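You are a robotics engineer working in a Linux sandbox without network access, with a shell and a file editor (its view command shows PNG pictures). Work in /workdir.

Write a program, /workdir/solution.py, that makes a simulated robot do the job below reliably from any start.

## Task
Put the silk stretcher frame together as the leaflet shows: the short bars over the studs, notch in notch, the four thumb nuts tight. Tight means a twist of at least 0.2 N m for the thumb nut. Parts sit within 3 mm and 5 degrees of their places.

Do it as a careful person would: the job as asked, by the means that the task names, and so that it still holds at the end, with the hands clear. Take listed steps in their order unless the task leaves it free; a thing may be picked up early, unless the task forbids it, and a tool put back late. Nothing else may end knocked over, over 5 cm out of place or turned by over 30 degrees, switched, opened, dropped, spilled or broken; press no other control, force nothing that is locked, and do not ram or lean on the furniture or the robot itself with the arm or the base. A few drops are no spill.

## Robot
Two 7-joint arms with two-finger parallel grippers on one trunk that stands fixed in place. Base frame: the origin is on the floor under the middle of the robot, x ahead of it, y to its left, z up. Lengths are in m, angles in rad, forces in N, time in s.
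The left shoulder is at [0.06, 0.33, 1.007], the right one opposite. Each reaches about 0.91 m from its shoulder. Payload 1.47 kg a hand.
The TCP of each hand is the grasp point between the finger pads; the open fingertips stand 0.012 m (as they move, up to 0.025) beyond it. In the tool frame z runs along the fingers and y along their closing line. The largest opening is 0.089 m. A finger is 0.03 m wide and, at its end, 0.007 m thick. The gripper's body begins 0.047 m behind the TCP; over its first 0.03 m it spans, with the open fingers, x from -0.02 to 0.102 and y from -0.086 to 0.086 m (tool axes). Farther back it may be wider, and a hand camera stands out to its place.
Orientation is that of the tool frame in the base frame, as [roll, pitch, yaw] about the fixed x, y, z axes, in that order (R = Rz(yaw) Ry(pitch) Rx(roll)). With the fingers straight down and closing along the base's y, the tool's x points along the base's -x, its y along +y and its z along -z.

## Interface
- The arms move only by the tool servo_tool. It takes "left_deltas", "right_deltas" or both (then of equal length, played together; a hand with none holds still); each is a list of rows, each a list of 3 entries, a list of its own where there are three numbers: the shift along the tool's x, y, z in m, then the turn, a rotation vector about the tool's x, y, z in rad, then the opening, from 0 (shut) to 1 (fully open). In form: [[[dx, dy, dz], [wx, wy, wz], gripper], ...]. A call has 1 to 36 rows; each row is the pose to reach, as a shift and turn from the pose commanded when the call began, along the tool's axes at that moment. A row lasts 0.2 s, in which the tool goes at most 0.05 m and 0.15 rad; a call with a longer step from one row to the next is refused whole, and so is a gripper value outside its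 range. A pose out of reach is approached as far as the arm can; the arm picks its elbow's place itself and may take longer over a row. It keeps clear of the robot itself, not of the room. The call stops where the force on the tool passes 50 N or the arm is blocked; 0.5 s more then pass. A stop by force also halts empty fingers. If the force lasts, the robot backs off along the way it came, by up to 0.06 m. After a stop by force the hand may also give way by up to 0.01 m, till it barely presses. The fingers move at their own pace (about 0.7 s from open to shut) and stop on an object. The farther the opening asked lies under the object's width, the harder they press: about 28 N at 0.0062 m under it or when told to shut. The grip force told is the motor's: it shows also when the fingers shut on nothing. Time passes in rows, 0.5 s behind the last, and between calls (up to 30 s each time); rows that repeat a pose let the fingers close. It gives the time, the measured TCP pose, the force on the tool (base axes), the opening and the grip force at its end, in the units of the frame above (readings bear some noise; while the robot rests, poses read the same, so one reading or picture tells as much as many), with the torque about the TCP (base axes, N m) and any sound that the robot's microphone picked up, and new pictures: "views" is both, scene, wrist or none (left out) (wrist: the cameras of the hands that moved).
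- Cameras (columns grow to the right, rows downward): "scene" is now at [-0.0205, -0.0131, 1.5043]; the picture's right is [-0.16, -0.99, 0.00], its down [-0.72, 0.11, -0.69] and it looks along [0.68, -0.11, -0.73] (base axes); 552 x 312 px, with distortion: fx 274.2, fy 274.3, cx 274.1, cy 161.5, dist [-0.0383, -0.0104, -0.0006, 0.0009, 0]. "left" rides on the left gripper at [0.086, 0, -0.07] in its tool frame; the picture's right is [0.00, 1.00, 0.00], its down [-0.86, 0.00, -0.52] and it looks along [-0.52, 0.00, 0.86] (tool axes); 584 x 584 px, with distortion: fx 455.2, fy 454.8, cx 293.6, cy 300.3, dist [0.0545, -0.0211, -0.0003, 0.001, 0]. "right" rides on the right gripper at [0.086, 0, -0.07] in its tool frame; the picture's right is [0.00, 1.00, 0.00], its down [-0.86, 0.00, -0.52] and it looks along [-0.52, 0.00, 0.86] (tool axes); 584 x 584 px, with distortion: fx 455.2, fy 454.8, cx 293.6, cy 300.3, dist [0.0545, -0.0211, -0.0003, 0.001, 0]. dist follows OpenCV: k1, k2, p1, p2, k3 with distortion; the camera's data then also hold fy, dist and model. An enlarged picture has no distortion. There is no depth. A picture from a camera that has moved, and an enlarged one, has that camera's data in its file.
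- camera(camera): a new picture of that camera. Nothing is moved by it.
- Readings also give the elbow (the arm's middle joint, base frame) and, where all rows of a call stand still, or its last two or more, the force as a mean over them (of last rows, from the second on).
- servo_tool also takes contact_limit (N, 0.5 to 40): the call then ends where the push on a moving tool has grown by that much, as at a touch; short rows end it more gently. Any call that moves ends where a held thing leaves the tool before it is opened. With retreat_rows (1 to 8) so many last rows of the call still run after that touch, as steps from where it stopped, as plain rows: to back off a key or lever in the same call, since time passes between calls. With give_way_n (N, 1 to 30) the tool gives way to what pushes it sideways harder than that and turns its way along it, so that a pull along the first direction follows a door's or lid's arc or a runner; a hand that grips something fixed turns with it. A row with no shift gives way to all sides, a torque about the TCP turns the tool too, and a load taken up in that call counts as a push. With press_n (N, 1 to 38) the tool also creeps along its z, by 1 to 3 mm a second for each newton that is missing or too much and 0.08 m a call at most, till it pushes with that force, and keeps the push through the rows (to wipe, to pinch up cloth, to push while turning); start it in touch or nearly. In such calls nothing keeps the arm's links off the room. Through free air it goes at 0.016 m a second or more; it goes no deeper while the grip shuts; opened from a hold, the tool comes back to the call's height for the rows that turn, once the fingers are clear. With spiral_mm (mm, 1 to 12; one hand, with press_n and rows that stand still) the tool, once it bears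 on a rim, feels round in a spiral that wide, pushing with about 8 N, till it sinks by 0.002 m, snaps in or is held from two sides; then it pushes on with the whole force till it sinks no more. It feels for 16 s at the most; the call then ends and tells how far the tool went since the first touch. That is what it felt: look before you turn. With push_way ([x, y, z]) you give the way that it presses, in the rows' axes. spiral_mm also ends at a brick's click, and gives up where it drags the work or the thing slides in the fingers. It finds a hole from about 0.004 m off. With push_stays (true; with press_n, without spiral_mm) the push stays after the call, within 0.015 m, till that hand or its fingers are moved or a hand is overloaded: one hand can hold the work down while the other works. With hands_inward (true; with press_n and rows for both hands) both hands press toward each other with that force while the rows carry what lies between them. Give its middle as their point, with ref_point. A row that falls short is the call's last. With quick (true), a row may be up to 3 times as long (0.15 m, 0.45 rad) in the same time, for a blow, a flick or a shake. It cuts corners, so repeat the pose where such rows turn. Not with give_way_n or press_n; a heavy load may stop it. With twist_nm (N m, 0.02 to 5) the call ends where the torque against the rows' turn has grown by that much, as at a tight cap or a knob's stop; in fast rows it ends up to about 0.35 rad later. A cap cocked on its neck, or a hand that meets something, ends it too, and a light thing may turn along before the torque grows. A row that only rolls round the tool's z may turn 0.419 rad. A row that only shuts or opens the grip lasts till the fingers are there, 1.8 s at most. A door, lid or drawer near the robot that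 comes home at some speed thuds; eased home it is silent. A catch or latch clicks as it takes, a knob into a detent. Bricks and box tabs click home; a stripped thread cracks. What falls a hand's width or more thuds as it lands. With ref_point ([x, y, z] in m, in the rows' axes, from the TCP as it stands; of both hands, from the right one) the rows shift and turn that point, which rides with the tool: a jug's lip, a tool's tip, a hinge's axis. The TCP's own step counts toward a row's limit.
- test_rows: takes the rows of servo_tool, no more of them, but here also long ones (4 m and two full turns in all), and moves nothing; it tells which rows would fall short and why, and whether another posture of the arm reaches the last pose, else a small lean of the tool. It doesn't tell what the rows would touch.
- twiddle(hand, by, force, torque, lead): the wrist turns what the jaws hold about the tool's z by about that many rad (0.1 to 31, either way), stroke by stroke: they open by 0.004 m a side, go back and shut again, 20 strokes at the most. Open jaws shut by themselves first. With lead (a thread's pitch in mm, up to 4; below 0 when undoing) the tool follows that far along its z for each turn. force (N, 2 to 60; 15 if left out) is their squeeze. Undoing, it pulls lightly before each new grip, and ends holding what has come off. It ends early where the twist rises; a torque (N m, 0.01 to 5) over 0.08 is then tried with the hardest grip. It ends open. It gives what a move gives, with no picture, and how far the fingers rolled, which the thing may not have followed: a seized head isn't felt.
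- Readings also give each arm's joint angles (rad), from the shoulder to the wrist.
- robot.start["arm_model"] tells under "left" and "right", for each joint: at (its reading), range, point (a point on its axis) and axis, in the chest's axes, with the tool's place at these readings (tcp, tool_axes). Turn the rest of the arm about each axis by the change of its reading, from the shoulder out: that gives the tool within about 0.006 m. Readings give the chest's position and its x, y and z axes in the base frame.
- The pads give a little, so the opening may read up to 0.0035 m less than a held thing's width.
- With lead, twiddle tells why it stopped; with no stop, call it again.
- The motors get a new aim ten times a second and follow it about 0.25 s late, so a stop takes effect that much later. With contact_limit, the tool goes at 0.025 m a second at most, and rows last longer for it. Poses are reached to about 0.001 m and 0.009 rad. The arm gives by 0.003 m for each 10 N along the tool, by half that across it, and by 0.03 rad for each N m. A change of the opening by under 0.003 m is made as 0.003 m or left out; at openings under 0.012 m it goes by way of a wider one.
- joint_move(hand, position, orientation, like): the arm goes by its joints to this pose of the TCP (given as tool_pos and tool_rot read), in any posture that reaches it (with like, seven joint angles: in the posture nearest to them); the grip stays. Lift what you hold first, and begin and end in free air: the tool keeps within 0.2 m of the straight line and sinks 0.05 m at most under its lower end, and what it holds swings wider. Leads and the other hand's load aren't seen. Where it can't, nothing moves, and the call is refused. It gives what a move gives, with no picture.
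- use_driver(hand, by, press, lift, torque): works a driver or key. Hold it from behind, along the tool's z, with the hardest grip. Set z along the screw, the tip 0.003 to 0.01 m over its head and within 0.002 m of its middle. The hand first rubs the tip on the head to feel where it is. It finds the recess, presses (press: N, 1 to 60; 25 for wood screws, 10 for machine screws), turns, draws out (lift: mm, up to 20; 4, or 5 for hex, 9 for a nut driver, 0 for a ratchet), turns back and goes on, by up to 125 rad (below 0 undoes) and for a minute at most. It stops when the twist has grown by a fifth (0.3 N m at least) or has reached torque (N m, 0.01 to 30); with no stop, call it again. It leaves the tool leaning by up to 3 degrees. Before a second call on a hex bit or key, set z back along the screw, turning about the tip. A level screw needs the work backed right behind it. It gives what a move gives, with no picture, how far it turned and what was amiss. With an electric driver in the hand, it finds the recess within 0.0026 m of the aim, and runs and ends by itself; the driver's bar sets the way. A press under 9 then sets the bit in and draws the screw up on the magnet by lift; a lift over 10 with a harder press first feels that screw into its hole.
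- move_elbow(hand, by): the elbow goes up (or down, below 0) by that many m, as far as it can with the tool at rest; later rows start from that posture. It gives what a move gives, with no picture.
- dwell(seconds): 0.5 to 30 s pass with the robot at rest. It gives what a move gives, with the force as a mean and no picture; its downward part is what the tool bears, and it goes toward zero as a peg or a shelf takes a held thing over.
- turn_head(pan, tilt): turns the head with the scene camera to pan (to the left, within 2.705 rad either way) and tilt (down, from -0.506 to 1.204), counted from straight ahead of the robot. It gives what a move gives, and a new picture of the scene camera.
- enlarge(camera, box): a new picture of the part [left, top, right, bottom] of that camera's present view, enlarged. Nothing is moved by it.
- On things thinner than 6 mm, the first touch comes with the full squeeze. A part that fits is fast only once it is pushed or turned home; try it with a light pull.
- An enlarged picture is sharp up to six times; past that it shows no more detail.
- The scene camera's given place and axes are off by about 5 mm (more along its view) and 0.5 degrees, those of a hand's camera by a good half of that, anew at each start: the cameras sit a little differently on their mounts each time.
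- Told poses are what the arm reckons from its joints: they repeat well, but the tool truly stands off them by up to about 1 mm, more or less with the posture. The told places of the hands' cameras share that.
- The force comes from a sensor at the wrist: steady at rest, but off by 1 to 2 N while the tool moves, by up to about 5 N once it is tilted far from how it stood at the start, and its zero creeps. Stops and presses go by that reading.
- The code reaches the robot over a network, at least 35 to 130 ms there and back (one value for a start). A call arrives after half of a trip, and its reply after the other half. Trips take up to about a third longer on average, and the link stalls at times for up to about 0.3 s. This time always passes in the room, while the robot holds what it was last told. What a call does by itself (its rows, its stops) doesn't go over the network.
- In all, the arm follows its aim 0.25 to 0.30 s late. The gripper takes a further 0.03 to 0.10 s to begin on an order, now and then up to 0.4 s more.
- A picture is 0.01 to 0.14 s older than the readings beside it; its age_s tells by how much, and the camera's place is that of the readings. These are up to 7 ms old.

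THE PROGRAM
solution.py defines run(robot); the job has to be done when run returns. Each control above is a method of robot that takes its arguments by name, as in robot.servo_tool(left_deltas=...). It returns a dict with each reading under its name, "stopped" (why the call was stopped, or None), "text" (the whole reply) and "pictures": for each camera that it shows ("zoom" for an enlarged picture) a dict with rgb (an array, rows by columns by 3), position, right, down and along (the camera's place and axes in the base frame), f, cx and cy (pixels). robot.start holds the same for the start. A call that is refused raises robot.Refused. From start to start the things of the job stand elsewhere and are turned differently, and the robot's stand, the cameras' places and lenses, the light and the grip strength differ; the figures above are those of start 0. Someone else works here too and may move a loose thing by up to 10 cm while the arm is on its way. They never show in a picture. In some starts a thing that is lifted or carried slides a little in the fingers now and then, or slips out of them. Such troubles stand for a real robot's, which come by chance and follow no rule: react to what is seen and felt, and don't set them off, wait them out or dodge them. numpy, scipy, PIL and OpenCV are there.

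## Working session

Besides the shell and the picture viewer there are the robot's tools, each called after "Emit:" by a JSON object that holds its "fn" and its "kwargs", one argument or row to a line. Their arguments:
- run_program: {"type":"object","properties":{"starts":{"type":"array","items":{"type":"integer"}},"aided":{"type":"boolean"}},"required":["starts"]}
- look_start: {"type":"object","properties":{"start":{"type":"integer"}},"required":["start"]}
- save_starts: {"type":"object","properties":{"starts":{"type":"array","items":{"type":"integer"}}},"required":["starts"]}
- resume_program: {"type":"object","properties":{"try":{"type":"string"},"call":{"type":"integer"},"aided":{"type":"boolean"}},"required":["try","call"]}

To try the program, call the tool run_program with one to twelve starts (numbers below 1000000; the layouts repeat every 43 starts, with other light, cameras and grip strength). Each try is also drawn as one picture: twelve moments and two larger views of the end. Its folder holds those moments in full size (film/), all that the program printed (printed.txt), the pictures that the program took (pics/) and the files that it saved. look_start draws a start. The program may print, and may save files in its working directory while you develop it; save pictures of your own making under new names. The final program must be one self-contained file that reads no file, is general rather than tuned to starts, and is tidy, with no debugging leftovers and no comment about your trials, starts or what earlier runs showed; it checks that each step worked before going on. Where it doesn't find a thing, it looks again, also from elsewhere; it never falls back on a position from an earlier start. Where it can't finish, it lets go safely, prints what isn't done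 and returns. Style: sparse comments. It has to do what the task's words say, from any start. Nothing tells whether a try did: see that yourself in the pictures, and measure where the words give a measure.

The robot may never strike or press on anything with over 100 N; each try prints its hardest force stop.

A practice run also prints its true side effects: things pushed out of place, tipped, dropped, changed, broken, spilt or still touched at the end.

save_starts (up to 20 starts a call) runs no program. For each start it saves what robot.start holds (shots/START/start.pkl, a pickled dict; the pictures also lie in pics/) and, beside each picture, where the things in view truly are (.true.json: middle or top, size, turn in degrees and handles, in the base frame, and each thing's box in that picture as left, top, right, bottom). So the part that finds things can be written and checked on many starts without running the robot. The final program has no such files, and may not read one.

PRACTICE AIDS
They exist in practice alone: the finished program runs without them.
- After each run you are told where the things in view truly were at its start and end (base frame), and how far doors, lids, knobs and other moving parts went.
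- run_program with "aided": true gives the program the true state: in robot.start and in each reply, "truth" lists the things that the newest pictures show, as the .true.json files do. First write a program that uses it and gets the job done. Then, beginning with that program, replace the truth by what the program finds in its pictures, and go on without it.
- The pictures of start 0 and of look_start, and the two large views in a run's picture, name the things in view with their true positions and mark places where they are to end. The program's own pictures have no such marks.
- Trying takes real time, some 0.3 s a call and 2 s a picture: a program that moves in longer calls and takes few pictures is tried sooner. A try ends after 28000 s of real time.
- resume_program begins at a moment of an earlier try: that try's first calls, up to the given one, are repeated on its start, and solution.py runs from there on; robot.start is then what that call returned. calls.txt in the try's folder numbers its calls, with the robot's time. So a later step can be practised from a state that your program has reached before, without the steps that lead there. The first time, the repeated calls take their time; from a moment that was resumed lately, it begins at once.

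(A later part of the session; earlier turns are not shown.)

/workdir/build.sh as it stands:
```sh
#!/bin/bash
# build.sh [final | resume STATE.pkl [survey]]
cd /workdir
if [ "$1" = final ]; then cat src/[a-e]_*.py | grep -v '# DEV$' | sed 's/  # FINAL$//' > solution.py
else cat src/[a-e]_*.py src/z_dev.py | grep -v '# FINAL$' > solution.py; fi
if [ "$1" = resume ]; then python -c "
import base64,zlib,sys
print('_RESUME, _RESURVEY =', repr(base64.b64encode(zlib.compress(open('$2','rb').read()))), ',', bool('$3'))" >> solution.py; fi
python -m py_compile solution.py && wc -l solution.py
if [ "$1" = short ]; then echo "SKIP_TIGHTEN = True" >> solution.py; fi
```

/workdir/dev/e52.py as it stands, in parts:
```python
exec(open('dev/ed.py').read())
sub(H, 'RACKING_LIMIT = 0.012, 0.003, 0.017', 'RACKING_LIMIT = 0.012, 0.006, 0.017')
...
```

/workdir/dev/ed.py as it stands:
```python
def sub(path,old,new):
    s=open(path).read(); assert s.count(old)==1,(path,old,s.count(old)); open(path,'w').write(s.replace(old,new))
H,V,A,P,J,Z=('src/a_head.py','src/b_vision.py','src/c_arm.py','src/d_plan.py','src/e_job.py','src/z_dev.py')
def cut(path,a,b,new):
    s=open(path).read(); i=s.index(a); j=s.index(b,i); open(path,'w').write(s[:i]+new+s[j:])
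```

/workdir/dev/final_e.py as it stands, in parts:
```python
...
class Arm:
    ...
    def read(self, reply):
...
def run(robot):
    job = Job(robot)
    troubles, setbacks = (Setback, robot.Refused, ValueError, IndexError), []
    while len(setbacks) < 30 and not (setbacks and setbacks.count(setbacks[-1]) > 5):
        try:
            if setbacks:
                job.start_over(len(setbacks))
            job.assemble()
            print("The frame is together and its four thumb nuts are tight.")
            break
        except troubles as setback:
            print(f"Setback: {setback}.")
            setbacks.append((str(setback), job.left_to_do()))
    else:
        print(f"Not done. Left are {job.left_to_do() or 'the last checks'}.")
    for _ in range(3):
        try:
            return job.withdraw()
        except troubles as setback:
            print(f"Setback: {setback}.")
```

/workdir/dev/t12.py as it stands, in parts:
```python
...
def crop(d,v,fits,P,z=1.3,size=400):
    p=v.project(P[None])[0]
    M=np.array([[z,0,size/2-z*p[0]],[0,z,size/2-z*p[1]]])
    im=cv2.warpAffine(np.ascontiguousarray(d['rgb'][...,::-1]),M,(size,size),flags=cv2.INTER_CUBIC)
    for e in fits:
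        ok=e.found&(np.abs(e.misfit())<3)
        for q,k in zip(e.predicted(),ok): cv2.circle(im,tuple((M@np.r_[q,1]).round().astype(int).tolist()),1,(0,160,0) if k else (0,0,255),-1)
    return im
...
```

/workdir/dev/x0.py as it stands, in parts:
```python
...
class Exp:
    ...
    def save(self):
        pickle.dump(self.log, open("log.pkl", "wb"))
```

```bash
cd /workdir && python - <<'E'
exec(open('dev/ed.py').read())
sub(J,'setbacks.count(setbacks[-1]) > 5','setbacks.count(setbacks[-1]) > 8')
E
./build.sh final && cp solution.py dev/final_f.py && rm -rf dev/src_v13 && cp -r src dev/src_v13 && grep -nE "note\(|dev_|DEV|FINAL|pickle|open\(|SKIP|FORCE_PULL|truth" solution.py; diff dev/final_e.py solution.py
```

```text
1895 solution.py
42a43,44
> # A rib on a finger's back stands out so far, and passes over a bar while the fingertips are at this height.
> RIB, SHALLOW_GRIP = 0.005, 0.009
996a999
>         self.least_space = 0.003
1039c1042
<                     + 0.05 * abs(arm.wrist_angle(pos, yaw)) + NO_WAY * (space < 0.001))
---
>                     + 0.05 * abs(arm.wrist_angle(pos, yaw)) + NO_WAY * (space < self.least_space))
1065c1068
<                 if plan.cost + place.cost < best.cost:
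---
>                 if plan.cost + place.cost < best.cost and place.space > RIB + 0.002:
1432c1435,1438
<         arm.opening = 2 * (HALF_WIDTH + np.clip(stance.space - 0.003, 0.0025, 0.007))
---
>         play = stance.space - RIB - 0.002
>         if play < 0.002 and not is_askew(part):
>             pos[2] = max(pos[2], SHALLOW_GRIP + TIP_LENGTH)
>         arm.opening = 2 * (HALF_WIDTH + np.clip(play, 0.0025, 0.007))
1434a1441
>             self.planner.least_space = np.clip(stance.space + 0.003, self.planner.least_space, 0.012)
1478,1479c1485,1490
<         gap = arm.lower(arm.pose_for(target, arm.yaw), 0.002, step=0.003)
<         if gap > 0.005 + 0.005 * abs(np.sin(arm.lean)):
---
>         gap, limit = arm.lower(arm.pose_for(target, arm.yaw), 0.002, step=0.003), 0.005 + 0.005 * abs(np.sin(arm.lean))
>         if gap > limit and not is_askew(arm.load):
>             # The part may have slid in the fingers, and so be down already.
>             self.measure_load(arm, arm.look())
>             gap = arm.load.heights()[0]
>         if gap > limit:
1868c1879
<     while len(setbacks) < 30 and not (setbacks and setbacks.count(setbacks[-1]) > 5):
---
>     while len(setbacks) < 30 and not (setbacks and setbacks.count(setbacks[-1]) > 8):
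```

Emit:
{"fn": "run_program", "kwargs": {
  "starts": [9246,9249,9252,9258,9263,9267,9270,9273,9276,9278,9280,9285]
}}

```text
start 9246: the program ran to its end; ended at 830 s after 391 calls; force stops 0; side effects: none; picture: runs/066_start9246/film.png
truly, at the start (base frame, m): long frame bar middle [0.686, -0.105, 0.914], turned -95.0 degrees; long frame bar middle [0.613, -0.085, 0.914], turned -87.0 degrees; short frame bar middle [0.617, 0.207, 0.909], turned 108.0 degrees; short frame bar middle [0.644, -0.324, 0.909], turned 2.0 degrees; thumb nut middle [0.5, 0.174, 0.907], turned -137.0 degrees; thumb nut middle [0.542, -0.385, 0.907], turned 165.0 degrees; thumb nut middle [0.517, 0.035, 0.907], turned 10.0 degrees; thumb nut middle [0.539, -0.043, 0.907], turned -19.0 degrees
truly, at the end (base frame, m): long frame bar middle [0.496, -0.069, 0.914], turned -90.0 degrees; long frame bar middle [0.625, -0.07, 0.914], turned -90.0 degrees; short frame bar middle [0.561, 0.046, 0.909], turned 180.0 degrees; short frame bar middle [0.56, -0.184, 0.909], turned 0.0 degrees; thumb nut middle [0.496, 0.046, 0.925], turned -30.0 degrees; thumb nut middle [0.625, -0.185, 0.925], turned -104.0 degrees; thumb nut middle [0.626, 0.045, 0.925], turned 90.0 degrees; thumb nut middle [0.496, -0.184, 0.925], turned 92.0 degrees
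The frame is together and its four thumb nuts are tight.

start 9249: the program ran to its end; ended at 785 s after 353 calls; force stops 0; side effects: none; picture: runs/066_start9249/film.png
truly, at the start (base frame, m): long frame bar middle [0.515, -0.18, 0.914], turned -90.0 degrees; long frame bar middle [0.408, -0.193, 0.914], turned 111.0 degrees; short frame bar middle [0.545, 0.132, 0.909], turned 88.0 degrees; short frame bar middle [0.479, -0.434, 0.909], turned 24.0 degrees; thumb nut middle [0.421, 0.081, 0.907], turned 9.0 degrees; thumb nut middle [0.321, -0.475, 0.907], turned -37.0 degrees; thumb nut middle [0.559, -0.071, 0.907], turned 1.0 degrees; thumb nut middle [0.316, -0.419, 0.907], turned -73.0 degrees; frame leaflet middle [0.699, -0.25, 1.02], turned -90.0 degrees
truly, at the end (base frame, m): long frame bar middle [0.486, -0.142, 0.914], turned -90.0 degrees; long frame bar middle [0.356, -0.141, 0.914], turned 90.0 degrees; short frame bar middle [0.421, -0.026, 0.909], turned 180.0 degrees; short frame bar middle [0.42, -0.256, 0.909], turned 0.0 degrees; thumb nut middle [0.487, -0.027, 0.925], turned 78.0 degrees; thumb nut middle [0.355, -0.256, 0.925], turned 129.0 degrees; thumb nut middle [0.356, -0.026, 0.925], turned -106.0 degrees; thumb nut middle [0.485, -0.257, 0.925], turned 29.0 degrees
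The frame is together and its four thumb nuts are tight.

start 9252: the program ran to its end; ended at 999 s after 453 calls; force stops 0; side effects: none; picture: runs/066_start9252/film.png
truly, at the start (base frame, m): long frame bar middle [0.475, 0.079, 0.914], turned 83.0 degrees; long frame bar middle [0.552, 0.025, 0.914], turned -90.0 degrees; short frame bar middle [0.567, 0.371, 0.909], turned -133.0 degrees; short frame bar middle [0.551, -0.254, 0.909], turned 0.0 degrees; thumb nut middle [0.635, 0.071, 0.907], turned -62.0 degrees; thumb nut middle [0.576, -0.162, 0.907], turned 126.0 degrees; thumb nut middle [0.627, 0.188, 0.907], turned -49.0 degrees; thumb nut middle [0.566, -0.32, 0.907], turned -40.0 degrees
truly, at the end (base frame, m): long frame bar middle [0.435, 0.0, 0.914], turned 90.0 degrees; long frame bar middle [0.565, 0.0, 0.914], turned -90.0 degrees; short frame bar middle [0.5, 0.115, 0.909], turned -180.0 degrees; short frame bar middle [0.5, -0.114, 0.909], turned 0.0 degrees; thumb nut middle [0.565, 0.115, 0.925], turned 123.0 degrees; thumb nut middle [0.565, -0.115, 0.925], turned -26.0 degrees; thumb nut middle [0.435, 0.115, 0.925], turned 105.0 degrees; thumb nut middle [0.435, -0.115, 0.925], turned -151.0 degrees
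Setback: the thumb nut slipped out of the fingers.
Setback: the thumb nut slipped out of the fingers.
Setback: the thumb nut slipped out of the fingers.
The frame is together and its four thumb nuts are tight.

start 9258: the program ran to its end; ended at 837 s after 383 calls; force stops 0; side effects: none; picture: runs/066_start9258/film.png
truly, at the start (base frame, m): long frame bar middle [0.59, -0.142, 0.914], turned -95.0 degrees; long frame bar middle [0.475, 0.05, 0.914], turned 99.0 degrees; short frame bar middle [0.627, 0.211, 0.909], turned -89.0 degrees; short frame bar middle [0.525, -0.393, 0.909], turned -2.0 degrees; thumb nut middle [0.489, -0.274, 0.907], turned -159.0 degrees; thumb nut middle [0.493, -0.192, 0.907], turned -135.0 degrees; thumb nut middle [0.574, 0.145, 0.907], turned 138.0 degrees; thumb nut middle [0.665, -0.416, 0.907], turned 34.0 degrees
truly, at the end (base frame, m): long frame bar middle [0.583, -0.059, 0.914], turned -90.0 degrees; long frame bar middle [0.453, -0.058, 0.914], turned 90.0 degrees; short frame bar middle [0.518, 0.057, 0.909], turned 0.0 degrees; short frame bar middle [0.518, -0.173, 0.909], turned 0.0 degrees; thumb nut middle [0.453, 0.057, 0.925], turned -34.0 degrees; thumb nut middle [0.583, -0.174, 0.925], turned -64.0 degrees; thumb nut middle [0.583, 0.056, 0.925], turned -154.0 degrees; thumb nut middle [0.453, -0.173, 0.925], turned 178.0 degrees
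The frame is together and its four thumb nuts are tight.

start 9263: the program ran to its end; ended at 830 s after 395 calls; force stops 0; side effects: none; picture: runs/066_start9263/film.png
truly, at the start (base frame, m): long frame bar middle [0.651, -0.037, 0.914], turned -93.0 degrees; long frame bar middle [0.574, -0.054, 0.914], turned -93.0 degrees; short frame bar middle [0.518, 0.028, 0.909], turned -87.0 degrees; short frame bar middle [0.57, -0.247, 0.909], turned 0.0 degrees; thumb nut middle [0.546, 0.247, 0.907], turned 104.0 degrees; thumb nut middle [0.485, -0.347, 0.907], turned 133.0 degrees; thumb nut middle [0.552, 0.17, 0.907], turned -126.0 degrees; thumb nut middle [0.668, -0.332, 0.907], turned 174.0 degrees
truly, at the end (base frame, m): long frame bar middle [0.504, -0.019, 0.914], turned -90.0 degrees; long frame bar middle [0.634, -0.02, 0.914], turned -90.0 degrees; short frame bar middle [0.569, 0.096, 0.909], turned 0.0 degrees; short frame bar middle [0.568, -0.134, 0.909], turned 0.0 degrees; thumb nut middle [0.503, -0.134, 0.925], turned -171.0 degrees; thumb nut middle [0.504, 0.096, 0.925], turned -107.0 degrees; thumb nut middle [0.634, 0.095, 0.925], turned -57.0 degrees; thumb nut middle [0.633, -0.135, 0.925], turned -90.0 degrees
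Setback: a short bar is not where it should be.
The frame is together and its four thumb nuts are tight.

start 9267: the program ran to its end; ended at 828 s after 397 calls; force stops 0; side effects: none; picture: runs/066_start9267/film.png
truly, at the start (base frame, m): long frame bar middle [0.583, -0.212, 0.914], turned -93.0 degrees; long frame bar middle [0.514, -0.207, 0.914], turned -92.0 degrees; short frame bar middle [0.49, -0.025, 0.909], turned 0.0 degrees; short frame bar middle [0.415, -0.447, 0.909], turned -103.0 degrees; thumb nut middle [0.475, 0.089, 0.907], turned 113.0 degrees; thumb nut middle [0.453, -0.24, 0.907], turned 78.0 degrees; thumb nut middle [0.404, -0.165, 0.907], turned 14.0 degrees; thumb nut middle [0.546, -0.414, 0.907], turned 123.0 degrees
truly, at the end (base frame, m): long frame bar middle [0.513, 0.16, 0.914], turned -90.0 degrees; long frame bar middle [0.383, 0.161, 0.914], turned -90.0 degrees; short frame bar middle [0.449, 0.275, 0.909], turned 0.0 degrees; short frame bar middle [0.447, 0.046, 0.909], turned 0.0 degrees; thumb nut middle [0.384, 0.276, 0.925], turned -103.0 degrees; thumb nut middle [0.382, 0.046, 0.925], turned -170.0 degrees; thumb nut middle [0.514, 0.275, 0.925], turned 137.0 degrees; thumb nut middle [0.512, 0.045, 0.925], turned -106.0 degrees
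The frame is together and its four thumb nuts are tight.

start 9270: the program ran to its end; ended at 823 s after 385 calls; force stops 0; side effects: none; picture: runs/066_start9270/film.png
truly, at the start (base frame, m): long frame bar middle [0.563, -0.152, 0.914], turned -93.0 degrees; long frame bar middle [0.49, -0.101, 0.914], turned -99.0 degrees; short frame bar middle [0.423, 0.196, 0.909], turned -79.0 degrees; short frame bar middle [0.507, -0.34, 0.909], turned 5.0 degrees; thumb nut middle [0.416, -0.005, 0.907], turned 100.0 degrees; thumb nut middle [0.476, -0.421, 0.907], turned -11.0 degrees; thumb nut middle [0.594, 0.194, 0.907], turned -129.0 degrees; thumb nut middle [0.391, -0.173, 0.907], turned -115.0 degrees
truly, at the end (base frame, m): long frame bar middle [0.396, 0.18, 0.914], turned -90.0 degrees; long frame bar middle [0.526, 0.18, 0.914], turned -90.0 degrees; short frame bar middle [0.461, 0.295, 0.909], turned 0.0 degrees; short frame bar middle [0.46, 0.065, 0.909], turned 0.0 degrees; thumb nut middle [0.396, 0.295, 0.925], turned -97.0 degrees; thumb nut middle [0.395, 0.065, 0.925], turned 132.0 degrees; thumb nut middle [0.526, 0.295, 0.925], turned 93.0 degrees; thumb nut middle [0.525, 0.065, 0.925], turned -26.0 degrees
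The frame is together and its four thumb nuts are tight.

start 9273: the program ran to its end; ended at 936 s after 432 calls; force stops 0; side effects: none; picture: runs/066_start9273/film.png
truly, at the start (base frame, m): long frame bar middle [0.695, -0.183, 0.914], turned -95.0 degrees; long frame bar middle [0.616, -0.179, 0.914], turned -84.0 degrees; short frame bar middle [0.612, 0.154, 0.909], turned 18.0 degrees; short frame bar middle [0.59, -0.401, 0.909], turned 21.0 degrees; thumb nut middle [0.535, -0.158, 0.907], turned -83.0 degrees; thumb nut middle [0.567, -0.496, 0.907], turned -53.0 degrees; thumb nut middle [0.543, -0.067, 0.907], turned -58.0 degrees; thumb nut middle [0.553, -0.217, 0.907], turned -144.0 degrees
truly, at the end (base frame, m): long frame bar middle [0.625, 0.031, 0.914], turned -91.0 degrees; long frame bar middle [0.495, 0.033, 0.914], turned -90.0 degrees; short frame bar middle [0.561, 0.147, 0.909], turned -1.0 degrees; short frame bar middle [0.559, -0.083, 0.909], turned -1.0 degrees; thumb nut middle [0.495, -0.082, 0.925], turned 10.0 degrees; thumb nut middle [0.624, -0.084, 0.925], turned 63.0 degrees; thumb nut middle [0.626, 0.146, 0.925], turned 38.0 degrees; thumb nut middle [0.496, 0.148, 0.925], turned -33.0 degrees
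Setback: a long bar is not where it should be.
The frame is together and its four thumb nuts are tight.

start 9276: the program ran to its end; ended at 844 s after 411 calls; force stops 0; side effects: none; picture: runs/066_start9276/film.png
truly, at the start (base frame, m): long frame bar middle [0.639, -0.082, 0.914], turned -90.0 degrees; long frame bar middle [0.578, -0.021, 0.914], turned -92.0 degrees; short frame bar middle [0.508, -0.091, 0.909], turned -81.0 degrees; short frame bar middle [0.54, -0.283, 0.909], turned 9.0 degrees; thumb nut middle [0.474, 0.137, 0.907], turned -111.0 degrees; thumb nut middle [0.509, -0.361, 0.907], turned -37.0 degrees; thumb nut middle [0.622, 0.163, 0.907], turned 119.0 degrees; thumb nut middle [0.653, -0.347, 0.907], turned -14.0 degrees
truly, at the end (base frame, m): long frame bar middle [0.585, -0.05, 0.914], turned -90.0 degrees; long frame bar middle [0.455, -0.049, 0.914], turned -90.0 degrees; short frame bar middle [0.52, 0.066, 0.909], turned 0.0 degrees; short frame bar middle [0.52, -0.164, 0.909], turned 0.0 degrees; thumb nut middle [0.455, -0.164, 0.925], turned -23.0 degrees; thumb nut middle [0.585, -0.165, 0.925], turned 57.0 degrees; thumb nut middle [0.585, 0.065, 0.925], turned -139.0 degrees; thumb nut middle [0.456, 0.066, 0.925], turned 130.0 degrees
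Setback: a long bar is not where it should be.
The frame is together and its four thumb nuts are tight.

start 9278: the program ran to its end; ended at 853 s after 406 calls; force stops 0; side effects: none; picture: runs/066_start9278/film.png
truly, at the start (base frame, m): long frame bar middle [0.67, -0.197, 0.914], turned -88.0 degrees; long frame bar middle [0.607, -0.181, 0.914], turned 88.0 degrees; short frame bar middle [0.544, 0.162, 0.909], turned -91.0 degrees; short frame bar middle [0.506, -0.276, 0.909], turned -121.0 degrees; thumb nut middle [0.545, -0.007, 0.907], turned 86.0 degrees; thumb nut middle [0.566, -0.409, 0.907], turned 0.0 degrees; thumb nut middle [0.549, -0.133, 0.907], turned 157.0 degrees; thumb nut middle [0.692, -0.433, 0.907], turned -152.0 degrees
truly, at the end (base frame, m): long frame bar middle [0.502, 0.0, 0.914], turned -90.0 degrees; long frame bar middle [0.633, 0.0, 0.914], turned 90.0 degrees; short frame bar middle [0.567, 0.115, 0.909], turned 0.0 degrees; short frame bar middle [0.567, -0.115, 0.909], turned -180.0 degrees; thumb nut middle [0.633, 0.115, 0.925], turned 168.0 degrees; thumb nut middle [0.502, 0.115, 0.925], turned 149.0 degrees; thumb nut middle [0.632, -0.115, 0.925], turned -120.0 degrees; thumb nut middle [0.502, -0.115, 0.925], turned -18.0 degrees
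The frame is together and its four thumb nuts are tight.

start 9280: the program ran to its end; ended at 807 s after 380 calls; force stops 0; side effects: none; picture: runs/066_start9280/film.png
truly, at the start (base frame, m): long frame bar middle [0.593, -0.205, 0.914], turned -95.0 degrees; long frame bar middle [0.504, -0.219, 0.914], turned -91.0 degrees; short frame bar middle [0.511, -0.012, 0.909], turned 6.0 degrees; short frame bar middle [0.483, -0.445, 0.909], turned 176.0 degrees; thumb nut middle [0.363, 0.032, 0.907], turned -87.0 degrees; thumb nut middle [0.423, -0.299, 0.907], turned -106.0 degrees; thumb nut middle [0.454, 0.08, 0.907], turned 109.0 degrees; thumb nut middle [0.378, -0.14, 0.907], turned 178.0 degrees; frame leaflet middle [0.749, -0.3, 1.02], turned -90.0 degrees
truly, at the end (base frame, m): long frame bar middle [0.405, -0.209, 0.914], turned -90.0 degrees; long frame bar middle [0.534, -0.209, 0.914], turned -90.0 degrees; short frame bar middle [0.47, -0.094, 0.909], turned 0.0 degrees; short frame bar middle [0.469, -0.323, 0.909], turned 180.0 degrees; thumb nut middle [0.404, -0.324, 0.925], turned -8.0 degrees; thumb nut middle [0.405, -0.094, 0.925], turned 80.0 degrees; thumb nut middle [0.534, -0.324, 0.925], turned 146.0 degrees; thumb nut middle [0.535, -0.094, 0.925], turned -109.0 degrees
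Setback: a thumb nut is not where it should be.
The frame is together and its four thumb nuts are tight.

start 9285: the program ran to its end; ended at 1030 s after 498 calls; force stops 0; side effects: none; picture: runs/066_start9285/film.png
truly, at the start (base frame, m): long frame bar middle [0.659, -0.232, 0.914], turned 84.0 degrees; long frame bar middle [0.574, -0.252, 0.914], turned -81.0 degrees; short frame bar middle [0.564, -0.029, 0.909], turned 0.0 degrees; short frame bar middle [0.59, -0.435, 0.909], turned 0.0 degrees; thumb nut middle [0.558, 0.073, 0.907], turned 50.0 degrees; thumb nut middle [0.66, -0.509, 0.907], turned -48.0 degrees; thumb nut middle [0.693, 0.108, 0.907], turned -110.0 degrees; thumb nut middle [0.554, -0.502, 0.907], turned 139.0 degrees
truly, at the end (base frame, m): long frame bar middle [0.493, 0.0, 0.914], turned 90.0 degrees; long frame bar middle [0.624, -0.001, 0.914], turned 90.0 degrees; short frame bar middle [0.559, 0.114, 0.909], turned 0.0 degrees; short frame bar middle [0.558, -0.116, 0.909], turned 0.0 degrees; thumb nut middle [0.624, 0.114, 0.925], turned 135.0 degrees; thumb nut middle [0.624, -0.116, 0.925], turned 66.0 degrees; thumb nut middle [0.493, -0.115, 0.925], turned 117.0 degrees; thumb nut middle [0.494, 0.115, 0.925], turned -79.0 degrees
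Setback: the long bar slipped out of the fingers.
The frame is together and its four thumb nuts are tight.
```

```bash
cd /workdir && cmp solution.py dev/final_f.py && echo same && wc -l solution.py && ls runs | tail -15 && sed -n 1,60p dev/t22.py
```

```text
same
1895 solution.py
065_start9217
065_start9220
065_start9223
066_start9246
066_start9249
066_start9252
066_start9258
066_start9263
066_start9267
066_start9270
066_start9273
066_start9276
066_start9278
066_start9280
066_start9285
import numpy as np
ends = {
7011: ([(485,-118),(356,-118)], [(421,-3),(420,-233)], [(485,-3),(356,-3),(355,-233),(485,-233)]),
7014: ([(535,-181),(405,-181)], [(470,-66),(470,-295)], [(405,-66),(535,-296),(535,-66),(406,-296)]),
7017: ([(533,-199),(404,-199)], [(468,-84),(468,-314)], [(404,-314),(404,-84),(533,-84),(533,-314)]),
7019: ([(357,-119),(487,-122)], [(424,-5),(421,-235)], [(489,-7),(359,-4),(486,-237),(355,-234)]),
7021: ([(356,222),(486,221)], [(422,336),(419,106)], [(357,337),(354,107),(487,336),(484,106)]),
7024: ([(636,-39),(506,-37)], [(572,77),(569,-153)], [(638,76),(635,-154),(504,-152),(507,78)]),
7027: ([(502,-20),(632,-21)], [(568,95),(567,-135)], [(502,95),(632,-136),(633,94),(501,-135)]),
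7030: ([(582,-53),(452,-51)], [(514,-167),(519,63)], [(449,-166),(579,-168),(584,62),(454,64)]),
7033: ([(576,69),(445,68)], [(510,184),(511,-46)], [(446,-47),(576,-46),(575,184),(444,183)]),
7036: ([(494,-90),(624,-92)], [(560,24),(558,-206)], [(494,25),(493,-205),(625,23),(623,-207)]),
7039: ([(483,-162),(354,-160)], [(417,-276),(420,-46)], [(356,-45),(482,-277),(485,-47),(351,-275)]),
7050: ([(486,151),(356,152)], [(422,266),(420,37)], [(486,266),(485,36),(357,267),(354,37)]),
}
ideal = np.array([(-65,0),(65,0),(0,115),(0,-115),(65,115),(65,-115),(-65,115),(-65,-115)], float)
for s, (l, sh, n) in ends.items():
    l, sh, n = (np.array(a, float) for a in (l, sh, n))
    worst = 0
    for bar in l:
        mine = n[np.argsort(abs(n[:, 0] - bar[0]))[:2]]
        mine = mine[np.argsort(mine[:, 1])]
        v = (mine[1] - mine[0]) / np.linalg.norm(mine[1] - mine[0])
        R = np.array([[v[1], -v[0]], v])
        local = (np.vstack([l, sh, n]) - bar) @ R.T
        local[:, 0] -= 65 * np.sign(local[:, 0].mean())
        worst = max(worst, np.linalg.norm(local[:, None] - ideal, axis=-1).min(1).max())
    print(s, f"worst offset from an ideal frame on either long bar: {worst:.1f} mm")
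```

```bash
cd /workdir && ls runs/066_start9246 && python3 -c "
from PIL import Image, ImageDraw
import glob
fs=sorted(glob.glob('runs/066_start*/film.png'))
print(len(fs), Image.open(fs[0]).size)
W,H=640,360
m=Image.new('RGB',(W*3,H*4))
for i,f in enumerate(fs):
    im=Image.open(f).convert('RGB').crop((0,620,640,980))
    ImageDraw.Draw(im).text((5,345),f.split('/')[1],fill=(255,255,0))
    m.paste(im,((i%3)*W,(i//3)*H))
m.save('dev/mosaic066.png')
"; for d in runs/066_start*; do echo "== $d"; tail -n 4 $d/printed.txt; done
```

```text
calls.txt
film
film.png
pics
printed.txt
solution.py
12 (1280, 1000)
== runs/066_start9246
The frame is together and its four thumb nuts are tight.
== runs/066_start9249
The frame is together and its four thumb nuts are tight.
== runs/066_start9252
Setback: the thumb nut slipped out of the fingers.
Setback: the thumb nut slipped out of the fingers.
Setback: the thumb nut slipped out of the fingers.
The frame is together and its four thumb nuts are tight.
== runs/066_start9258
The frame is together and its four thumb nuts are tight.
== runs/066_start9263
Setback: a short bar is not where it should be.
The frame is together and its four thumb nuts are tight.
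== runs/066_start9267
The frame is together and its four thumb nuts are tight.
== runs/066_start9270
The frame is together and its four thumb nuts are tight.
== runs/066_start9273
Setback: a long bar is not where it should be.
The frame is together and its four thumb nuts are tight.
== runs/066_start9276
Setback: a long bar is not where it should be.
The frame is together and its four thumb nuts are tight.
== runs/066_start9278
The frame is together and its four thumb nuts are tight.
== runs/066_start9280
Setback: a thumb nut is not where it should be.
The frame is together and its four thumb nuts are tight.
== runs/066_start9285
Setback: the long bar slipped out of the fingers.
The frame is together and its four thumb nuts are tight.
```

View /workdir/dev/mosaic066.png

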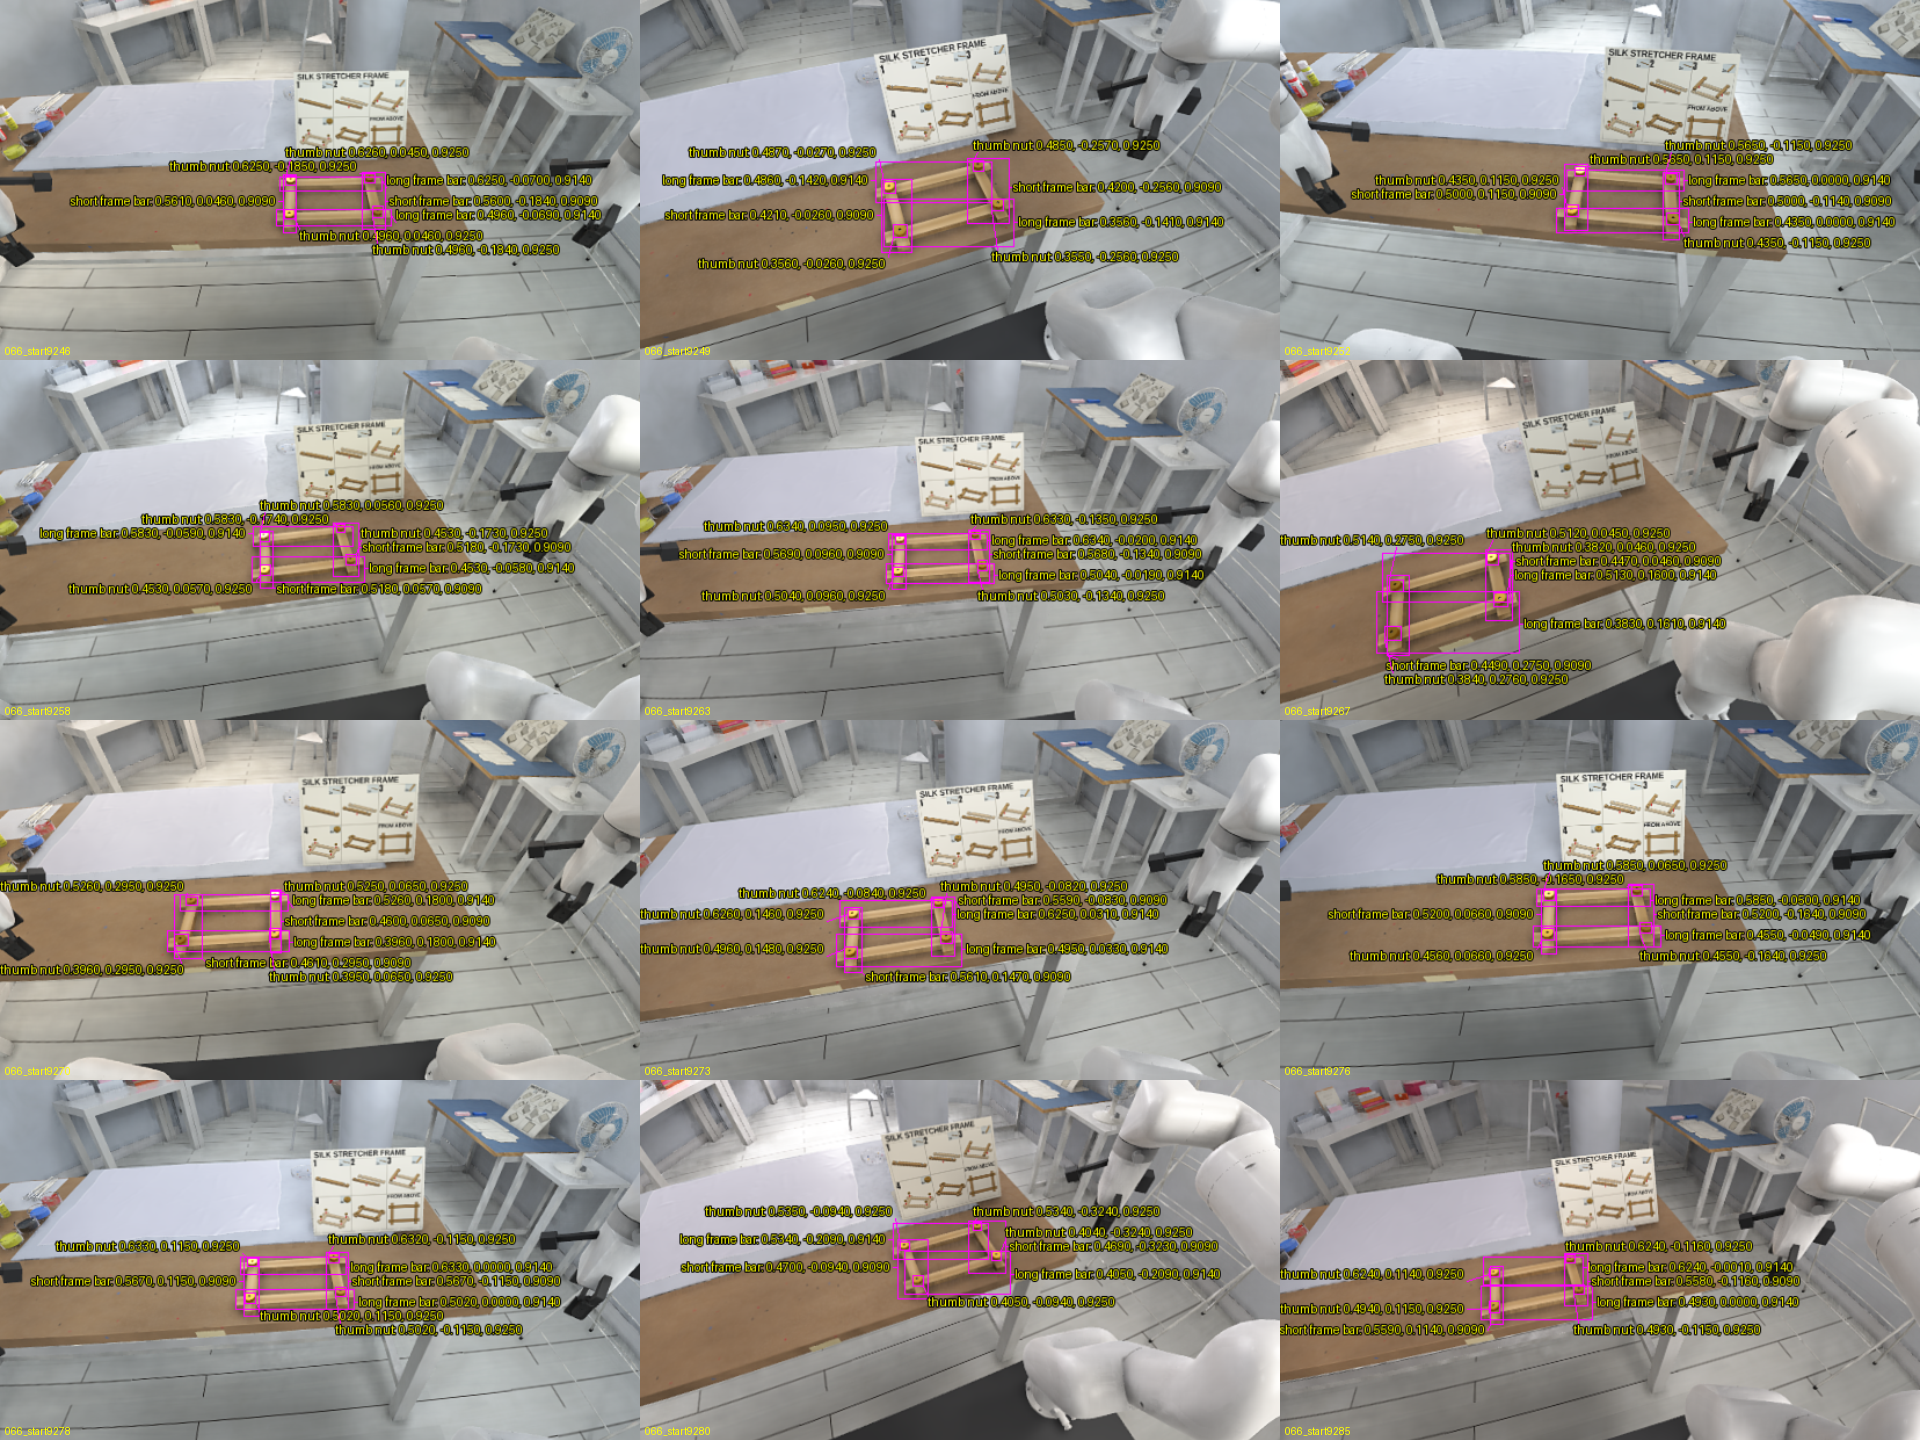

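```bash
cd /workdir && python3 - <<'E'
import re
src=open('dev/t22.py').read()
ends='''ends = {
9246: ([(625,-70),(496,-69)], [(561,46),(560,-184)], [(626,45),(625,-185),(496,46),(496,-184)]),
9249: ([(486,-142),(356,-141)], [(421,-26),(420,-256)], [(487,-27),(485,-257),(356,-26),(355,-256)]),
9252: ([(565,0),(435,0)], [(500,115),(500,-114)], [(565,-115),(565,115),(435,115),(435,-115)]),
9258: ([(583,-59),(453,-58)], [(518,-173),(518,57)], [(583,56),(583,-174),(453,-173),(453,57)]),
9263: ([(634,-20),(504,-19)], [(569,96),(568,-134)], [(634,95),(633,-135),(504,96),(503,-134)]),
9267: ([(513,160),(383,161)], [(447,46),(449,275)], [(514,275),(512,45),(382,46),(384,276)]),
9270: ([(526,180),(396,180)], [(460,65),(461,295)], [(526,295),(525,65),(396,295),(395,65)]),
9273: ([(625,31),(495,33)], [(559,-83),(561,147)], [(624,-84),(495,-82),(626,146),(496,148)]),
9276: ([(585,-50),(455,-49)], [(520,66),(520,-164)], [(585,65),(585,-165),(456,66),(455,-164)]),
9278: ([(633,0),(502,0)], [(567,115),(567,-115)], [(633,115),(632,-115),(502,115),(502,-115)]),
9280: ([(534,-209),(405,-209)], [(470,-94),(469,-323)], [(535,-94),(534,-324),(404,-324),(405,-94)]),
9285: ([(624,-1),(493,0)], [(558,-116),(559,114)], [(624,-116),(624,114),(494,115),(493,-115)]),
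}
'''
exec('import numpy as np\n'+ends+src[src.index('ideal ='):])
E
for d in runs/066_start*; do cmp -s solution.py $d/solution.py || echo "differs $d"; done
python3 -m py_compile solution.py && echo compiles
grep -nE "open\(|pickle|imwrite|\.save\(|truth|DEBUG|import " solution.py
grep -nE "^\s*#|  # " solution.py | head -60
```

```text
9246 worst offset from an ideal frame on either long bar: 1.6 mm
9249 worst offset from an ideal frame on either long bar: 1.1 mm
9252 worst offset from an ideal frame on either long bar: 1.0 mm
9258 worst offset from an ideal frame on either long bar: 1.0 mm
9263 worst offset from an ideal frame on either long bar: 0.9 mm
9267 worst offset from an ideal frame on either long bar: 0.6 mm
9270 worst offset from an ideal frame on either long bar: 0.8 mm
9273 worst offset from an ideal frame on either long bar: 1.5 mm
9276 worst offset from an ideal frame on either long bar: 1.4 mm
9278 worst offset from an ideal frame on either long bar: 1.6 mm
9280 worst offset from an ideal frame on either long bar: 1.4 mm
9285 worst offset from an ideal frame on either long bar: 1.6 mm
compiles
2:import contextlib
3:import itertools
4:from collections import namedtuple
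6:import cv2
7:import numpy as np
8:from scipy import ndimage
9:from scipy.optimize import linear_sum_assignment
10:from scipy.spatial.transform import Rotation
12:# Parts (m). A part's frame lies under its middle, with x along a bar.
27:# The least pull (N) that shows a corner of the frame hanging on the hand.
29:# Angles (rad) by which the joints give, and by which the finished frame may be out of square.
32:# Heights count from the bench top. Its rough height serves until each arm has measured it.
35:# Where the hands look from, in two rounds: beyond the bench's edge, outward, height, wrist angle.
40:# Robot
43:# A rib on a finger's back stands out so far, and passes over a bar while the fingertips are at this height.
48:# Corners of the hand in its own axes, and the ground that the closed fingers need beside a part.
282:        # Of a side face that looks narrow, the upper or the lower edge may show.
706:        # Seen at a slant, the yellowest spot is on the nut's near side.
777:        # The position readings are brought into line with the camera's told place.
1053:                # Only the low corners of leaning fingers get down to a nut.
1123:        # Where it cannot be tipped, it is only brought elsewhere, if need be gripped from any side.
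1191:    # What is known
1245:    # Moving about
1283:    # Looking
1323:            # What is missing may lie under a bar that has fallen across it.
1403:            # A nut is too small to tell its distance, so its slide is taken to go straight down.
1422:    # Taking and putting
1459:            # The part is not lifted yet, so any further height or tilt that a free fit finds is the fit's own error.
1487:            # The part may have slid in the fingers, and so be down already.
1601:                # The frame comes up with the part, so that has caught after all.
1609:    # The leaflet's steps
1649:                # Both bars were measured in one picture, so its error holds for the target too.
```

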